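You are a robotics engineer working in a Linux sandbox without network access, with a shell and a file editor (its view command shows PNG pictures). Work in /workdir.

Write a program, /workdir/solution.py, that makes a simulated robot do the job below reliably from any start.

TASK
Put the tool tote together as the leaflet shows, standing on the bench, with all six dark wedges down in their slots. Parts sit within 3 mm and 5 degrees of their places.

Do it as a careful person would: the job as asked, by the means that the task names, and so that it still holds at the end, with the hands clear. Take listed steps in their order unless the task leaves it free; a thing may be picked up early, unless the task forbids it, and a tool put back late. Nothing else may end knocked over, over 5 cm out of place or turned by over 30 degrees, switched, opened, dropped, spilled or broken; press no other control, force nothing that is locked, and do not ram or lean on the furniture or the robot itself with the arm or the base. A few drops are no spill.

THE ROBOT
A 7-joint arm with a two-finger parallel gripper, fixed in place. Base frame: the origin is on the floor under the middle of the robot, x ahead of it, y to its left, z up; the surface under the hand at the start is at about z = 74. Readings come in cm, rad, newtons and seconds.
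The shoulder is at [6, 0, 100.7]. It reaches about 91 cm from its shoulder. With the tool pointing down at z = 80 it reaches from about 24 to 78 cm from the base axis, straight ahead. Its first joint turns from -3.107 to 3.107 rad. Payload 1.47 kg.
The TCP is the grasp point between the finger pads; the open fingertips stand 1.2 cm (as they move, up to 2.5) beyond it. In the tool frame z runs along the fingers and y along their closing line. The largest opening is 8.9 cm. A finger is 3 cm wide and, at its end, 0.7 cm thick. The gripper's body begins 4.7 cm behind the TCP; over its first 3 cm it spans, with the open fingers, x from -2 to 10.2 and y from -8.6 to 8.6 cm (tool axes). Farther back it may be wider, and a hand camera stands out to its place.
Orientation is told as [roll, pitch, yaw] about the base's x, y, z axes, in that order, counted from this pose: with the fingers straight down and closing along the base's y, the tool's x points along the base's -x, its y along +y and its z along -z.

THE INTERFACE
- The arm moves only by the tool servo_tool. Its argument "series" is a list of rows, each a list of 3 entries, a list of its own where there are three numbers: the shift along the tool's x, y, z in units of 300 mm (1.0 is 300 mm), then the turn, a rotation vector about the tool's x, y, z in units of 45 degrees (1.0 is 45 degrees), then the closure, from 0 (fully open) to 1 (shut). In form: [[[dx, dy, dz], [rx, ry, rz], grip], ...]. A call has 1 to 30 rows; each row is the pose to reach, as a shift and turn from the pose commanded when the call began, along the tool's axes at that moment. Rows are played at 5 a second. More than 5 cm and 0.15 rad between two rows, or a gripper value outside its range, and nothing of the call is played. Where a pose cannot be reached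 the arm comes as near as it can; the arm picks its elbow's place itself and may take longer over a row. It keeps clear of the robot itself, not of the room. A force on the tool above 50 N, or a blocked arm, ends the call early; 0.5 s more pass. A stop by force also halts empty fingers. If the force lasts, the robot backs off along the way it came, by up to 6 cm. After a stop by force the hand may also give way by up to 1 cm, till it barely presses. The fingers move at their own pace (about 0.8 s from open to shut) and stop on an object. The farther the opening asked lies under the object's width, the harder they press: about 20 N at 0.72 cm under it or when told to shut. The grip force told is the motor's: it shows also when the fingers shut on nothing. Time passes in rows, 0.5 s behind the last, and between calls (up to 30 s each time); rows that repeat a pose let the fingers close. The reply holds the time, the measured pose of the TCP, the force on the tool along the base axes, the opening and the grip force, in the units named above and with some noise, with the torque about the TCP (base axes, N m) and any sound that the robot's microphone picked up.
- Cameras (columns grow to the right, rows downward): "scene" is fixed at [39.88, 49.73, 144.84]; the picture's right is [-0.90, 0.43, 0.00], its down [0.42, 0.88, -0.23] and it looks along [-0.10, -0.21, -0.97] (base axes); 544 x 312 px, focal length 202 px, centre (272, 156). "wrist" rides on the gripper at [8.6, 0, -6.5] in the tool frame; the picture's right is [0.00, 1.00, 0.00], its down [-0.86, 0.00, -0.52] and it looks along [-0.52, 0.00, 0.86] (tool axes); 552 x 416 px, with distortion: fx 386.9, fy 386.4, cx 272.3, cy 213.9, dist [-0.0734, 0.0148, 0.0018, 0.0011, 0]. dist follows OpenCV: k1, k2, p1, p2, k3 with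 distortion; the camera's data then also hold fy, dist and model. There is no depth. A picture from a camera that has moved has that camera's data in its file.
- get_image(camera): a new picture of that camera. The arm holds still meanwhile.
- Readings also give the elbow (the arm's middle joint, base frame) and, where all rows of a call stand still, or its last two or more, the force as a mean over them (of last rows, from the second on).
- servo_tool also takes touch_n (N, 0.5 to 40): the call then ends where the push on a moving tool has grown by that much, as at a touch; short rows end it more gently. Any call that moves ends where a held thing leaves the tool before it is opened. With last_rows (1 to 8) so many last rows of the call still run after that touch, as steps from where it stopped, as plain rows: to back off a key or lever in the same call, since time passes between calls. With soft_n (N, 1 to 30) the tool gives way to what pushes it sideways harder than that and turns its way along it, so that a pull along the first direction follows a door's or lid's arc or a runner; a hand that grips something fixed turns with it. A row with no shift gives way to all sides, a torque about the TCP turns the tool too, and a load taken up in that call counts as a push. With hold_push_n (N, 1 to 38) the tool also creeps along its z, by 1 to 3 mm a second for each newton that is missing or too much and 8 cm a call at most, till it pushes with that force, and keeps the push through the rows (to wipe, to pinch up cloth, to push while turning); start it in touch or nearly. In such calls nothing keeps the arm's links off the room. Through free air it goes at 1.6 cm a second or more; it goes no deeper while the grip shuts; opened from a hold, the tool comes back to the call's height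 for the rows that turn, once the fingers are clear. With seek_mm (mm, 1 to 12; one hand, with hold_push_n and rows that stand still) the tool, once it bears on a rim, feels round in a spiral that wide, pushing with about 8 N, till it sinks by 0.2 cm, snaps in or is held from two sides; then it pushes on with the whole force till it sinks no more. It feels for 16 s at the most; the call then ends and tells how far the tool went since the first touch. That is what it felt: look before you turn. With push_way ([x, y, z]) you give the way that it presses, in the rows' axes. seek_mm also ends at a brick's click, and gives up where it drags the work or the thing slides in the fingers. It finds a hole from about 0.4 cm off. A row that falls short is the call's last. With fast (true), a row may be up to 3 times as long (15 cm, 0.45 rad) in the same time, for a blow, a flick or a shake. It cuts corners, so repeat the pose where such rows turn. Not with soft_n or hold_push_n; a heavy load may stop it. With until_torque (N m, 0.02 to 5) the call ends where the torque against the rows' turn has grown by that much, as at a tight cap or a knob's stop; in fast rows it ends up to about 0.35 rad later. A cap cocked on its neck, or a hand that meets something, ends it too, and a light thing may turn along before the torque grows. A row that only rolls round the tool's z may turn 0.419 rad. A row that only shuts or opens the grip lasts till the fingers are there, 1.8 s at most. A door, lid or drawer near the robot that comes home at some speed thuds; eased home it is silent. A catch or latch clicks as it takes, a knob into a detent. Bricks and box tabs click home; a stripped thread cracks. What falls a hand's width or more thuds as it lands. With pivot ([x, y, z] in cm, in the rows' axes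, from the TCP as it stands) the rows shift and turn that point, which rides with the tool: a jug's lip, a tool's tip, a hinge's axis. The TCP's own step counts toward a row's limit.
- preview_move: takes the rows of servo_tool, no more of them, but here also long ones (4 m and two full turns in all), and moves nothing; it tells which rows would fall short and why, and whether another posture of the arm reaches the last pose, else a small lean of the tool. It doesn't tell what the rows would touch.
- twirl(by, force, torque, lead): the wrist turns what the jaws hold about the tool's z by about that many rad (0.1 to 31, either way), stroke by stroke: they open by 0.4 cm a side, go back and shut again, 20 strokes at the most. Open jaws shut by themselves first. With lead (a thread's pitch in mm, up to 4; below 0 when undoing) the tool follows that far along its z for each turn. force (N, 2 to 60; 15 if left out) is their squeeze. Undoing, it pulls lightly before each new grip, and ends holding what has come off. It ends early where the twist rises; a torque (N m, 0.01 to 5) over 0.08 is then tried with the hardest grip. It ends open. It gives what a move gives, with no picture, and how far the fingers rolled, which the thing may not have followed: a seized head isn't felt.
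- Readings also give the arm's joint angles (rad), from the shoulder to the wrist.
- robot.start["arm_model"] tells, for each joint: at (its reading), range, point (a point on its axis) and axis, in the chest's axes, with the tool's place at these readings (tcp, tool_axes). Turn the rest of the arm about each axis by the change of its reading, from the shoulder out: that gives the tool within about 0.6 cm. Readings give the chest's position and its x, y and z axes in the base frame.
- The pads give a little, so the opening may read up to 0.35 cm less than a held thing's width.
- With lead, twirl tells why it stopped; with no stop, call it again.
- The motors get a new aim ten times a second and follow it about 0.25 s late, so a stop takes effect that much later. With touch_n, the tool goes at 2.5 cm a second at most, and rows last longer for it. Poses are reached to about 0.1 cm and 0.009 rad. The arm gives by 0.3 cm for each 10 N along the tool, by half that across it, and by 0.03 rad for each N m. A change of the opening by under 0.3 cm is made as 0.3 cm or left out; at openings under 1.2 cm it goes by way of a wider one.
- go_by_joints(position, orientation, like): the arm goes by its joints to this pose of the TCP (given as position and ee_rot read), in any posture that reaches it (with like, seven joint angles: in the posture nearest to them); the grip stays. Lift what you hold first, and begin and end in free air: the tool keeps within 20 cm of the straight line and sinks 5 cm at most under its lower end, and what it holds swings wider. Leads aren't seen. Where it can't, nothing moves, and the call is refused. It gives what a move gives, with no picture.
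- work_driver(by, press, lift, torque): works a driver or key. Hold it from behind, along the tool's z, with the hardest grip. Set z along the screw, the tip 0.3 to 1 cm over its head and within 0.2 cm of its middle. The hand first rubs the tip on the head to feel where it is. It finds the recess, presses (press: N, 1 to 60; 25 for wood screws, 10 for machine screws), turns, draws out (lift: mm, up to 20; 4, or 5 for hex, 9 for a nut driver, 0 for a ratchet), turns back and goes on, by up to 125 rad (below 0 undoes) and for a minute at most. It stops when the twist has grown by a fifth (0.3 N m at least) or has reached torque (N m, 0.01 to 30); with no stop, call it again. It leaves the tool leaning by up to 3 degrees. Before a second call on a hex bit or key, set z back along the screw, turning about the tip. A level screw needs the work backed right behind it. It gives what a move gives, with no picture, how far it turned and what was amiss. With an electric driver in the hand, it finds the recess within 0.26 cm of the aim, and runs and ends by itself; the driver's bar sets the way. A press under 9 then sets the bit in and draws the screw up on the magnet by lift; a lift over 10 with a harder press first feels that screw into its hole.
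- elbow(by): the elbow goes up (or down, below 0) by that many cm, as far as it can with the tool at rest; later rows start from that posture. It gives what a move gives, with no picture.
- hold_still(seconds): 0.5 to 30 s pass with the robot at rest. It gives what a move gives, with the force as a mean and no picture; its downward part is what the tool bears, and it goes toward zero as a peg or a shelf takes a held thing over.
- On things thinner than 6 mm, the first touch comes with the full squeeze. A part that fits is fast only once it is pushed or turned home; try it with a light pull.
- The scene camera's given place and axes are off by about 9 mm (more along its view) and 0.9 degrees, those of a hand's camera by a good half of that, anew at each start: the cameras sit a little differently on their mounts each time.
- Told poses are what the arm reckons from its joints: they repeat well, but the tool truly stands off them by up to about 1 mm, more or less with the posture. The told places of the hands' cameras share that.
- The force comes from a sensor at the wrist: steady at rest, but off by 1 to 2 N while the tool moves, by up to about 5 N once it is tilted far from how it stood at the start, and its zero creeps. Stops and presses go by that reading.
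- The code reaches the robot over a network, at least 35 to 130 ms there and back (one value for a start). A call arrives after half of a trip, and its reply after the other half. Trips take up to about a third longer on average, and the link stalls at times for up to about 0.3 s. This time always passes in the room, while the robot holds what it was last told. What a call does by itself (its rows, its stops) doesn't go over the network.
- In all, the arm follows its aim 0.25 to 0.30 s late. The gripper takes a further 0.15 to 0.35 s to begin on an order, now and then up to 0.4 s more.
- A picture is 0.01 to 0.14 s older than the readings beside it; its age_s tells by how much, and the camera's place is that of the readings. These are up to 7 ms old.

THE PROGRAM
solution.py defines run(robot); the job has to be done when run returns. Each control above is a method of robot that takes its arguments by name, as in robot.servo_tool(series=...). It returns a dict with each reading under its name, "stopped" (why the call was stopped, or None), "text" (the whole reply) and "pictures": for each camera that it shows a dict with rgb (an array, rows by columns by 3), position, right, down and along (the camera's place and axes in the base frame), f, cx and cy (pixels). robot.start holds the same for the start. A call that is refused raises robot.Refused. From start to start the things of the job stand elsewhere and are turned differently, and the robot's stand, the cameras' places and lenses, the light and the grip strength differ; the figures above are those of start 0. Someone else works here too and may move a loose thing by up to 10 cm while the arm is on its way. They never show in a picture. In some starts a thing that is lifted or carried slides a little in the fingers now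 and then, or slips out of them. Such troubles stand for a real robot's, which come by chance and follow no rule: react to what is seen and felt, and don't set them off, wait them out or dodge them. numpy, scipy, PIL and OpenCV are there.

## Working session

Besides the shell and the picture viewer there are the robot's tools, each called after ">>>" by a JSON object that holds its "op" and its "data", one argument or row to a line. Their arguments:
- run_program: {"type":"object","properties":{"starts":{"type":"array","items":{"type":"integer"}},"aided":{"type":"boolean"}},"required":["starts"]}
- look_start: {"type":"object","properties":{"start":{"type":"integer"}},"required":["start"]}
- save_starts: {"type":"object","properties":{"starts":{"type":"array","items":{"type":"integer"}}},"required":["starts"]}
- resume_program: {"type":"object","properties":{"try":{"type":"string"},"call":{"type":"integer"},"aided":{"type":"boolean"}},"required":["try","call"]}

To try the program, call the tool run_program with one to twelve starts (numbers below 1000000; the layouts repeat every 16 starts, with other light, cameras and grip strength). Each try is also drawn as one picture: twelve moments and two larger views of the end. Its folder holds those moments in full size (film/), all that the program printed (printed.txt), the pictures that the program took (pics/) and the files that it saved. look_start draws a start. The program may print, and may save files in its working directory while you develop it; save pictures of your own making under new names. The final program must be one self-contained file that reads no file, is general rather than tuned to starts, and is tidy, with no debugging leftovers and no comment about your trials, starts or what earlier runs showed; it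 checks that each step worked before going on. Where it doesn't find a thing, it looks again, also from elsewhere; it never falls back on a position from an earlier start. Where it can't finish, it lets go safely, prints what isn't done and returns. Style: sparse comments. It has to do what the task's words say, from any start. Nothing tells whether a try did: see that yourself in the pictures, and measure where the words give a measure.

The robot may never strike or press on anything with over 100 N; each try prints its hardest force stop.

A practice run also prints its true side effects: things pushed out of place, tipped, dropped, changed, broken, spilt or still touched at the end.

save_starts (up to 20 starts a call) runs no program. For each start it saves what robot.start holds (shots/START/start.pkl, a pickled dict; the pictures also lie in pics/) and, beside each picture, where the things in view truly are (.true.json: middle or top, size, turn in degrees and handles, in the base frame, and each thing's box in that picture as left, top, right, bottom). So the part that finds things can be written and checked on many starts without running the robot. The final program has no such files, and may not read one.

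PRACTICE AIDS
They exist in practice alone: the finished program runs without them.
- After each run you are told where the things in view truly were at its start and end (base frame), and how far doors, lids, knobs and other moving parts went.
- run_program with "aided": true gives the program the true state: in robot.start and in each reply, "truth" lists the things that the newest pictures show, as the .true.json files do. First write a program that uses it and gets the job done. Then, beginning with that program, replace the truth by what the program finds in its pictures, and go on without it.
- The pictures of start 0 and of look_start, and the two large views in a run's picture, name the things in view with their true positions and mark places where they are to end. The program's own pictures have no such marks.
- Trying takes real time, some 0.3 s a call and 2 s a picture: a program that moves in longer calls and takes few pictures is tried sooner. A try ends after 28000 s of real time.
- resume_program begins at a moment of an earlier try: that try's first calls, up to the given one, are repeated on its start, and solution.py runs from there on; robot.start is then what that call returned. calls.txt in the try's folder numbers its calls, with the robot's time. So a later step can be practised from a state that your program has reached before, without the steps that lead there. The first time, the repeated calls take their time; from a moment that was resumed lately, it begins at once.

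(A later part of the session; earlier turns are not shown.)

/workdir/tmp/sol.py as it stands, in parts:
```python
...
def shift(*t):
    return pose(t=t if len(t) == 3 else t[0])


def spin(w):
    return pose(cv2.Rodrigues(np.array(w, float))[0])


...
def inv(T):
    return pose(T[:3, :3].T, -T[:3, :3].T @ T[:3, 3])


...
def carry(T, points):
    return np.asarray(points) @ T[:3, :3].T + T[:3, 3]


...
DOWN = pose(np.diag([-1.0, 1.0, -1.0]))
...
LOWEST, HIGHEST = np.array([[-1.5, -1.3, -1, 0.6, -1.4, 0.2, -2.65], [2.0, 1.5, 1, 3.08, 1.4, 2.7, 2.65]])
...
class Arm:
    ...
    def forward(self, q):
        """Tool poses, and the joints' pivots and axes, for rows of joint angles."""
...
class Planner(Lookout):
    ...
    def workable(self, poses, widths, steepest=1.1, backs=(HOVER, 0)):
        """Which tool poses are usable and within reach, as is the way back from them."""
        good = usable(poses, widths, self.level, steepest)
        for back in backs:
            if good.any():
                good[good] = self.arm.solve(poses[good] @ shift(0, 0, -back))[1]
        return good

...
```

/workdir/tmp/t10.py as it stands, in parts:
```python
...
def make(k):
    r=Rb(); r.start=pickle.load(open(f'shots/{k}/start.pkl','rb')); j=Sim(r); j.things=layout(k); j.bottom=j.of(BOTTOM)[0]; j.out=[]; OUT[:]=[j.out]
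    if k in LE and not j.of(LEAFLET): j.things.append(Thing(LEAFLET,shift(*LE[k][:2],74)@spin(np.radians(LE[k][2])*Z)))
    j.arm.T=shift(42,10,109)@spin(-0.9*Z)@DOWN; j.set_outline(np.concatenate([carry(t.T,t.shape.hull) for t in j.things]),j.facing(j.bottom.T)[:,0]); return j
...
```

```bash
cd /workdir; export OMP_NUM_THREADS=1; cat > tmp/t16.py <<'EOF'
from t10 import *
import sol
j=make(12); a=j.arm
T,piv,ax=a.forward(np.array([[0,.3,0,1.5,0,1.3,0.]]))
print(carry(inv(T[0]),piv[0]).round(1)[3:], (ax[0]@T[0][:3,:3]).round(1)[3:])
for lim in ((1.4,.6,.2,2.65),(2.0,.6,.2,2.65),(2.0,.4,.2,2.65),(2.0,.4,.2,2.85)):
    sol.LOWEST[[4,3,5,6]]=-lim[0],lim[1],lim[2],-lim[3]; sol.HIGHEST[[4,6]]=lim[0],lim[3]
    for tilt in (.65,.92,1.05):
        print(lim,tilt,[ ''.join('#' if ok else '.' for ok in j.workable(np.array([shift(6+r,0,77.5)@spin(y*Z)@DOWN@spin(-tilt*Y*s) for y in np.arange(-12,12)*np.pi/12]),2.4)) for r in (38,46,54,62) for s in (1,)], (DOWN@spin(-tilt*Y))[2,0].round(1))
EOF
python3 tmp/t16.py
```

```text
[[-42.7  -0.  -26.4]
 [ -7.6  -0.  -24.7]
 [ -7.6  -0.  -24.7]
 [ -0.   -0.  -15. ]] [[ 0.  -1.   0. ]
 [ 1.   0.   0.3]
 [ 0.  -1.   0. ]
 [ 0.   0.   1. ]]
(1.4, 0.6, 0.2, 2.65) 0.65 ['#########.......########', '#########.......########', '...######.......######..', '.....#####.....#####....'] -0.6
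(1.4, 0.6, 0.2, 2.65) 0.92 ['........................', '........................', '........................', '........................'] -0.8
(1.4, 0.6, 0.2, 2.65) 1.05 ['........................', '........................', '........................', '........................'] -0.9
(2.0, 0.6, 0.2, 2.65) 0.65 ['##########.....#########', '###########...##########', '...########...########..', '.....######...######....'] -0.6
(2.0, 0.6, 0.2, 2.65) 0.92 ['........................', '........................', '........................', '........................'] -0.8
(2.0, 0.6, 0.2, 2.65) 1.05 ['........................', '........................', '........................', '........................'] -0.9
(2.0, 0.4, 0.2, 2.65) 0.65 ['##########.....#########', '###########...##########', '..#########...#########.', '.....######...######....'] -0.6
(2.0, 0.4, 0.2, 2.65) 0.92 ['........................', '........................', '........................', '........................'] -0.8
(2.0, 0.4, 0.2, 2.65) 1.05 ['........................', '........................', '........................', '........................'] -0.9
(2.0, 0.4, 0.2, 2.85) 0.65 ['##########.....#########', '###########...##########', '..#########...#########.', '.....######...######....'] -0.6
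(2.0, 0.4, 0.2, 2.85) 0.92 ['........................', '........................', '........................', '........................'] -0.8
(2.0, 0.4, 0.2, 2.85) 1.05 ['........................', '........................', '........................', '........................'] -0.9
```

```bash
cd /workdir; ls; wc -l src/*.py; cat build.sh dev.sh
```

```text
build.sh
dev.sh
pics
runs
shots
solution.py
src
start0
tmp
   254 src/10_geom.py
   376 src/20_vision.py
   164 src/30_arm.py
   134 src/40_bench.py
   256 src/45_lookout.py
   376 src/50_plan.py
   441 src/60_job.py
    74 src/x_base.py
  2075 total
#!/bin/bash
cd /workdir; cat src/[1-9]*.py > solution.py; cp solution.py tmp/sol.py
for f in "$@"; do cat $f >> solution.py; done
#!/bin/bash
# dev.sh "python config"
cd /workdir; sed "s|^#DEVCONF|$1|" tmp/dev.py > tmp/dev_built.py; ./build.sh tmp/dev_built.py; python3 -c "import ast;ast.parse(open('solution.py').read())"
```

```bash
cd /workdir; cat src/10_geom.py src/30_arm.py
```

```text
"""Assembles the tool tote: ends, four wedges, sides, dividers, handle bar, two wedges.

Lengths are in cm and angles in rad. A pose is a 4x4 matrix in the base frame.
"""
import collections
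import contextlib
import functools
import itertools

import cv2
import numpy as np
from scipy.spatial import ConvexHull
from scipy.spatial.transform import Rotation

# ---------------------------------------------------------------- geometry

X, Y, Z = np.eye(3)


def pose(R=np.eye(3), t=(0, 0, 0)):
    T = np.eye(4)
    T[:3, :3], T[:3, 3] = R, t
    return T


def shift(*t):
    return pose(t=t if len(t) == 3 else t[0])


def spin(w):
    return pose(cv2.Rodrigues(np.array(w, float))[0])


def spin_about(point, w):
    return shift(point) @ spin(w) @ shift(-np.asarray(point))


def inv(T):
    return pose(T[:3, :3].T, -T[:3, :3].T @ T[:3, 3])


def rigid(T):
    """The pose freed of rounding errors."""
    u, _, v = np.linalg.svd(T[:3, :3])
    return pose(u @ v, T[:3, 3])


def carry(T, points):
    return np.asarray(points) @ T[:3, :3].T + T[:3, 3]


def rotvec(T):
    return Rotation.from_matrix(T[:3, :3]).as_rotvec()


def norm(v):
    return np.linalg.norm(v, axis=-1)


def unit(v):
    return v / np.maximum(norm(v), 1e-9)[..., None]


def wrap(angle):
    return (angle + np.pi) % (2 * np.pi) - np.pi


def heading(v):
    return np.arctan2(v[1], v[0])


def blend(A, B, k):
    D = inv(A) @ B
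    return A @ shift(D[:3, 3] * k) @ spin(rotvec(D) * k)


def line(A, B, step=1.0, turn=0.1):
    """Poses from A (left out) to B."""
    D = inv(A) @ B
    n = int(max(norm(D[:3, 3]) / step, norm(rotvec(D)) / turn, 1) + 0.999)
    return [blend(A, B, k / n) for k in range(1, n + 1)]


def box(x0, x1, y0, y1, z0, z1, z1_far=None):
    z2 = z1 if z1_far is None else z1_far
    return np.array([[x0, y0, z0], [x1, y0, z0], [x1, y1, z0], [x0, y1, z0],
                     [x0, y0, z1], [x1, y0, z1], [x1, y1, z2], [x0, y1, z2]], float)


def mirrored(blocks, axis):
    return blocks + [b * (1 - 2 * axis) for b in blocks]


def planes(blocks):
    a, b, c = (blocks[:, i] for i in ([0, 4, 0, 1, 2, 3], [1, 5, 1, 2, 3, 0], [2, 6, 5, 6, 7, 4]))
    normals = unit(np.cross(b - a, c - a))
    normals *= np.sign(((a - blocks.mean(1)[:, None]) * normals).sum(2))[..., None]
    return normals, (normals * a).sum(2)


def hidden(normals, offsets, points, eye):
    """Which points have one of these convex blocks between themselves and the eye."""
    flat = normals.reshape(-1, 3).T
    rate = ((eye - points) @ flat).reshape(len(points), -1, 6)
    rate[np.abs(rate) < 1e-9] = 1e-9
    t = (offsets - (points @ flat).reshape(rate.shape)) / rate
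    return (np.where(rate < 0, t, 0).max(2).clip(0) < np.where(rate > 0, t, 1).min(2).clip(None, 1)).any(1)


class Solid:
    """A body made of convex blocks."""

    def __init__(self, blocks):
        self.blocks = np.array(blocks)
        self.normals, self.offsets = planes(self.blocks)
        self.skin = self.blocks.reshape(-1, 3)
        self.hull = self.skin[ConvexHull(self.skin).vertices]
        self.low, self.high = self.skin.min(0), self.skin.max(0)
        self.middle, self.radius = (self.low + self.high) / 2, norm(self.high - self.low) / 2

    def distance(self, points):
        heights = (points @ self.normals.reshape(-1, 3).T).reshape(*points.shape[:-1], -1, 6)
        return (heights - self.offsets).max(-1).min(-1)

    def inside(self, points):
        return self.distance(points) < 1e-6

    def gap(self, other, T, most=4.0):
        """How far it is to another solid that stands at T in this one's frame."""
        if norm(carry(T, other.middle) - self.middle) > self.radius + other.radius + most:
            return most
        for solid, points in ((self, carry(T, other.skin)), (other, carry(inv(T), self.skin))):
            points = points[((points > solid.low - most) & (points < solid.high + most)).all(1)]
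            if len(points) and most > 0:
                most = min(most, solid.distance(points).min())
        return most


class Shape(Solid):
    """A kind of thing, with points along its edges and over its skin.

    twins are the half turns that leave it the same, rests the ways it can lie on a bench.
    """

    def __init__(self, name, tone, blocks, twins=(), rests=(), spacing=0.12):
        super().__init__(blocks)
        self.name, self.tone = name, tone
        self.twins = [np.eye(4)] + [spin_about(self.middle, np.pi * axis) for axis in twins]
        self.rests = [self.set_down(spin(w)) for w in [(0, 0, 0), *rests]]
        self.trace_edges(spacing)
        self.cover_skin(1.2 if self.radius > 20 else 0.8)

    def set_down(self, T):
        x, y, _ = carry(T, self.middle)
        return shift(-x, -y, -carry(T, self.hull)[:, 2].min()) @ T

    def trace_edges(self, spacing):
        angles = (np.arange(24) + 0.37) * np.pi / 12
        pairs = [(i, (i + 1) % 4) for i in range(4)]
        pairs += [(i + 4, j + 4) for i, j in pairs] + [(i, i + 4) for i in range(4)]
        rows = []
        for block, (i, j) in itertools.product(self.blocks, pairs):
            length = norm(block[j] - block[i])
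            if length < 0.2:
                continue
            n = max(1, int(length / spacing))
            along = (block[j] - block[i]) / length
            points = block[i] + np.outer((np.arange(n) + 0.5) / n * length, along)
            u = unit(np.cross(along, [0.3, 0.5, 0.8]))
            ring = np.outer(np.cos(angles), u) + np.outer(np.sin(angles), np.cross(along, u))
            for point, solid in zip(points, self.inside(points[:, None] + 0.01 * ring)):
                if solid.sum() not in (0, 12, 24):
                    rows.append([*point, *along, *unit(ring[~solid].mean(0)), np.cos(solid.mean() * np.pi)])
        rows = np.array(rows)
        keys = np.c_[rows[:, :3] * 1.3 / spacing, np.abs(rows[:, 3:6]) * 5].round()
        rows = rows[np.sort(np.unique(keys, axis=0, return_index=True)[1])]
        self.edges, self.along, self.outward, self.sharpness = rows[:, :3], rows[:, 3:6], rows[:, 6:9], rows[:, 9]
        self.range = 11 / ((np.arange(len(rows)) * 0.618) % 1 + 0.01)  # from afar fewer points will do

    def cover_skin(self, spacing):
        points = []
        for b in self.blocks:
            counts = [int(norm(b[i] - b[0]) / spacing) + 2 for i in (1, 3, 4)]
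            u, v, w = (g.reshape(-1, 1) for g in np.meshgrid(*(np.linspace(0, 1, n) for n in counts)))
            low, high = ((b[k] * (1 - u) + b[k + 1] * u) * (1 - v) + (b[k + 3] * (1 - u) + b[k + 2] * u) * v
                         for k in (0, 4))
            points.append((low * (1 - w) + high * w)[(np.c_[u, v, w] % 1 == 0).any(1)])
        points = np.concatenate(points)
        self.skin = points[np.unique((points * 4).round(), axis=0, return_index=True)[1]]


def slotted_tip(x0, y, half, z0, z1):
    near, far, slot = 11.445, 12.725, 0.64
    return [box(x0, near, y - half, y + half, z0, z1), box(far, 14, y - half, y + half, z0, z1),
            box(near, far, y - half, y - slot, z0, z1), box(near, far, y + slot, y + half, z0, z1)]


def end_blocks():
    def roof(y):
        return 16.4 - (y - 2.6) * 7.2 / 4.3

    return [box(-1.7, 1.7, -6.9, 6.9, 0, 1.2), box(-0.7, 0.7, -6.9, 6.9, 1.2, 2.56),
            box(-0.7, 0.7, -1.26, 1.26, 2.56, 4.04), box(-0.7, 0.7, -2.6, 2.6, 4.04, 13.36),
            box(-0.7, 0.7, -2.6, 2.6, 15.04, 16.4), box(-0.7, -0.65, -1.24, 1.24, 13.36, 15.04),
            *mirrored([box(-0.7, 0.7, 1.24, 2.6, 13.36, 15.04), box(-0.7, 0.7, 3.94, 4.96, 2.56, 4.04),
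                       box(-0.7, 0.7, 2.6, 4.96, 4.04, 16.4, roof(4.96)),
                       box(-0.7, 0.2, 4.96, 6.24, 2.56, roof(4.96), roof(6.24)),
                       box(-0.7, 0.7, 6.24, 6.9, 2.56, roof(6.24), 9.2)], Y)]


def wedge_blocks():
    tip = np.r_[box(-0.4, 0.4, -0.4, 0.4, 0, 1)[:4], box(-0.585, 0.585, -0.585, 0.585, 0, 0.6)[4:]]
    return [box(-0.6, 0.6, -1.2, 1.2, 2.2, 4.2), box(-0.585, 0.585, -0.585, 0.585, 0.6, 2.2), tip]


def stand_blocks():
    cuts = [-16.2] + [(i - 2.5) * 5.6 + d for i in range(6) for d in (-0.67, 0.67)] + [16.2]
    return mirrored([box(-16.2, 16.2, 0.67, 1.8, 0, 2.8)], Y) + [
        box(a, b, -0.67, 0.67, 0, 2.8) for a, b in zip(cuts[::2], cuts[1::2])]


QUARTER = np.pi / 2
BOTTOM = Shape('bottom', 'beech', [box(-10, 10, -4.95, 4.95, 2.6, 4)] + mirrored(
    [box(5.2, 8, -4.95, 4.95, 0, 2.6)] + mirrored(slotted_tip(10, 2.6, 1.3, 2.6, 4), Y), X), [Z])
END = Shape('end', 'cherry', end_blocks(), [], [X * QUARTER, -X * QUARTER, Y * 1.637, Y * -1.637])
SIDE = Shape('side', 'cherry', [box(-10.45, 10.45, -0.6, 0.2, 0, 5.4), box(-2.76, 2.76, 0.2, 0.6, 0, 5.4)]
             + mirrored([box(4.04, 10.45, 0.2, 0.6, 0, 5.4)], X), [Y], [X * QUARTER, -X * QUARTER, Y * QUARTER])
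DIVIDER = Shape('divider', 'pine', [box(-5.35, 5.35, -0.6, 0.6, 0, 4)], [X, Y, Z], [X * QUARTER, Y * QUARTER])
HANDLE = Shape('handle bar', 'pine', mirrored(slotted_tip(0, 0, 1.2, 0, 1.6), X), [X, Y, Z],
               [X * QUARTER, Y * QUARTER])
WEDGE = Shape('wedge', 'walnut', wedge_blocks(), [Z], [Y * QUARTER, X * QUARTER, X * 1.222, X * np.pi], 0.08)
STAND = Shape('key stand', 'deal', stand_blocks(), [Z], spacing=0.2)
LEAFLET = Shape('leaflet', 'paper', [np.r_[box(-21, 21, -9.75, 9.65, 0, 1)[:4], box(-21, 21, 5.4, 5.6, 0, 26.3)[4:]]],
                spacing=0.4)


class Thing:
    def __init__(self, shape, T):
        self.shape, self.T = shape, T
        self.seat = None
        self.lost = False

    @property
    def middle(self):
        return carry(self.T, self.shape.middle)

    @property
    def corners(self):
        return carry(self.T, self.shape.hull)

    @property
    def skin(self):
        return carry(self.T, self.shape.skin)


# ---------------------------------------------------------------- arm

DOWN = pose(np.diag([-1.0, 1.0, -1.0]))
FULL = 8.88
LOWEST, HIGHEST = np.array([[-1.5, -1.3, -1, 0.6, -1.4, 0.2, -2.65], [2.0, 1.5, 1, 3.08, 1.4, 2.7, 2.65]])


class Trouble(Exception):
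    """A step went otherwise than planned."""


class Arm:
    def __init__(self, robot):
        self.robot, self.reply, self.camera = robot, robot.start, Camera()
        model = robot.start['arm_model']
        chest = pose(np.transpose(robot.start['chest axes']), robot.start['chest position'])
        self.zero, self.pivots = np.array(model['at']), carry(chest, model['point'])
        self.axes = unit(np.array(model['axis']) @ chest[:3, :3].T)
        self.twists = [pose(np.cross(np.eye(3), axis), np.cross(pivot, axis)) * np.c_[[1, 1, 1, 0]]
                       for pivot, axis in zip(self.pivots, self.axes)]
        self.home = chest @ pose(np.transpose(model['tool_axes']), model['tcp'])
        self.shoulder = self.pivots[1]
        self.T, self.asked = self.measured, FULL

    @property
    def measured(self):
        return pose(Rotation.from_euler('xyz', self.reply['ee_rot']).as_matrix(), self.reply['position']) @ DOWN

    @property
    def opening(self):
        return self.reply['opening']

    @property
    def joints(self):
        return np.array(self.reply['joint angles'])

    def forward(self, q):
        """Tool poses, and the joints' pivots and axes, for rows of joint angles."""
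        T, pivots, axes = np.tile(np.eye(4), (len(q), 1, 1)), [], []
        for pivot, axis, K, angle in zip(self.pivots, self.axes, self.twists, (q - self.zero).T[..., None, None]):
            pivots.append(T[:, :3, :3] @ pivot + T[:, :3, 3])
            axes.append(T[:, :3, :3] @ axis)
            T = T @ (np.eye(4) + np.sin(angle) * K + (1 - np.cos(angle)) * (K @ K))
        return T @ self.home, np.stack(pivots, 1), np.stack(axes, 1)

    def solve(self, goals):
        """Joint angles with the elbow up for a stack of tool poses, and which of these are within reach."""
        goals = np.reshape(goals, (-1, 4, 4))
        azimuth = heading((goals[:, :3, 3] - 25 * goals[:, :3, 2] - self.shoulder).T)
        q = np.tile([0, 0.3, 0, 1.5, 0, 1.3, 0], (len(goals), 1))
        q[:, 0], q[:, 6] = azimuth, wrap(azimuth - heading(goals[:, :3, 0].T))
        used = [0, 1, 3, 4, 5, 6]
        for _ in range(12):
            T, pivots, axes = self.forward(q)
            error = np.c_[goals[:, :3, 3] - T[:, :3, 3], 15 * np.cross(T[:, :3, :3], goals[:, :3, :3], axis=1).sum(2)]
            reached = norm(error) < 0.03
            if reached.all():
                break
            J = np.dstack([np.cross(axes, T[:, None, :3, 3] - pivots), 30 * axes])[:, used]
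            change = np.linalg.solve(J @ J.transpose(0, 2, 1) + 0.5 * np.eye(6), J @ error[..., None])[..., 0]
            q[:, used] += change / np.maximum(1, np.abs(change).max(1) / 0.6)[:, None]
            q = np.clip(q, LOWEST, HIGHEST)
        return q, reached & (norm((pivots[:, 5] - self.shoulder)[:, :2]) > 15)

    def between(self, qa, qb):
        ends = self.forward(np.array([qa, qb]))[0]
        sweep = np.abs(qb - qa)
        n = int(max(norm(ends[0, :3, 3] - ends[1, :3, 3]) / 1.8, (sweep[0] + sweep[4:].sum()) / 0.1)) + 2
        return list(self.forward(np.linspace(qa, qb, n))[0])

    def follow(self, poses, opening=None, **options):
        """Plays the poses as rows. Tells whether the last was reached with no stop."""
        if opening is not None:
            self.asked = opening
        for first in range(0, len(poses), 25):
            part = poses[first:first + 25]
            rows = [[(D[:3, 3] / 30).tolist(), (rotvec(D) / (np.pi / 4)).tolist(), 1 - self.asked / FULL]
                    for D in inv(self.T) @ np.array(part)]
            self.reply = self.robot.servo_tool(series=rows, **options)
            self.T = part[-1]
            if self.reply['stopped'] or 'out of reach' in self.reply['text']:
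                self.T = self.measured
                return False
        return True

    def move(self, goal, step=1.0, **options):
        return self.follow(line(self.T, goal, step, min(0.1, step / 12)), **options)

    def set_opening(self, opening):
        self.follow([self.T] * 3, opening)

    @property
    def felt(self):
        return np.array(self.reply.get('mean force', self.reply['ft_force']))

    def force(self):
        self.follow([self.T] * 3)
        return self.felt

    def by_joints(self, goal):
        self.reply = self.robot.go_by_joints(
            position=goal[:3, 3].tolist(), like=self.solve(goal)[0][0].tolist(),
            orientation=Rotation.from_matrix((goal @ DOWN)[:3, :3]).as_euler('xyz').tolist())
        self.T = self.measured

    def picture(self):
        return View(self.robot.get_image(camera='wrist')['pictures']['wrist'], self.camera, self.opening)


@functools.lru_cache(None)
def hand_solids(opening):
    knuckle, half = tip_reach(opening) - 5.9, max(5, opening / 2 + 4.15)
    return Solid(finger_blocks(opening)), Solid([
        box(-2, 2, -half, half, -9, knuckle), box(-3.8, 3.8, -5.2, 5.2, -15, -7.7), box(-5, 5, -5, 5, -31, -15),
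        box(6.8, 10.4, -2, 2, -8.8, -4.5), box(2, 8, -1, 1, -15, -7)])


def hand(opening):
    return hand_solids(round(float(opening), 1))


def hand_gap(shape, T, opening, most):
    """How far the hand is from a shape at T in the tool's frame; its body keeps some more room."""
    fingers, body = hand(opening)
    return min(fingers.gap(shape, T, most), body.gap(shape, T, most + 0.4) - 0.4)


# For each shape: the axis that the jaws close along, the width there, spots for the pads to cover,
# and whether a corner of the pads may have to do, as on things that lie flat.
PADS = {
    BOTTOM: [(Y, 2.6, [(x, y, 3.3) for x in (12.5, -12.5) for y in (2.6, -2.6)], False)],
    END: [(X, 1.4, [(0, 0, 14.6), (0, 5, 7), (0, -5, 7)], False), (Z, 1.2, [(1.35, 0, 0.6), (-1.35, 0, 0.6)], True)],
    SIDE: [(Y, 1.2, [(x, 0, z) for x in (0, -1.3, 1.3, -6, 6, -8.8, 8.8) for z in (1.5, 3.9)], False),
           (Z, 5.4, [(x, 0, 2.7) for x in (0, -6, 6)], True)],
    DIVIDER: [(Y, 1.2, [(x, 0, z) for x in (0, -3.8, 3.8) for z in (1.4, 2.6)], False),
              (Z, 4, [(x, 0, 2) for x in (0, -3.8, 3.8)], True)],
    HANDLE: [(Y, 2.4, [(x, 0, 0.8) for x in np.linspace(-12, 12, 17)], False),
             (Y, 2.4, [(0, 0, 0.8)], True), (Z, 1.6, [(x, 0, 0.8) for x in (0, -6, 6)], False)],
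    WEDGE: [(Y, 2.4, [(0, 0, 3.2)], True), (X, 1.2, [(0, 0, 3.2)], True)],
}
FULL_BITES = [(0, bite) for bite in (1.4, 0.9, 0.55, 0.3, 0.1)]
CORNER_BITES = list(itertools.product((0, -0.6, 0.6, -0.9, 0.9, -1.2, 1.2), (1.2, 0.8, 0.4, 0.25, 0.1, -0.05, -0.2)))


class Grasps:
    """The ways to hold a shape: tool poses in its frame, with their widths and the pads' area on it."""

    def __init__(self, shape):
        pad = at_height(floor_grid((-1.35, -1.1), (1.4, 2.3), 0.18), 0)[..., [0, 2, 1]].reshape(-1, 3)
        turns, found = np.linspace(0, 2 * np.pi, 48 if shape is WEDGE else 24, endpoint=False), []
        for (axis, width, spots, corner), sign, turn in itertools.product(PADS[shape], (1, -1), turns):
            ahead = carry(spin(turn * axis), np.roll(axis, 1))
            R = np.c_[np.cross(sign * axis, ahead), sign * axis, ahead]
            for spot, (aside, bite) in itertools.product(spots, CORNER_BITES if corner else FULL_BITES):
                G = pose(R, spot) @ shift(aside, 0, bite - 2.35)
                area = 0.18 ** 2 * min(shape.inside(carry(G, pad + y * (width / 2 - 0.1) * Y)).sum() for y in (1, -1))
                if (area > (0.5 if corner else 1.2) and hand(width)[1].gap(shape, inv(G), 0.4) >= 0.4
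                        and hand(width + 0.4)[0].gap(shape, inv(G), 0.1) >= 0.1):
                    found.append((G, width, area))
        self.G, self.width, self.area = map(np.array, zip(*found))


grasps_of = functools.lru_cache(None)(Grasps)
```

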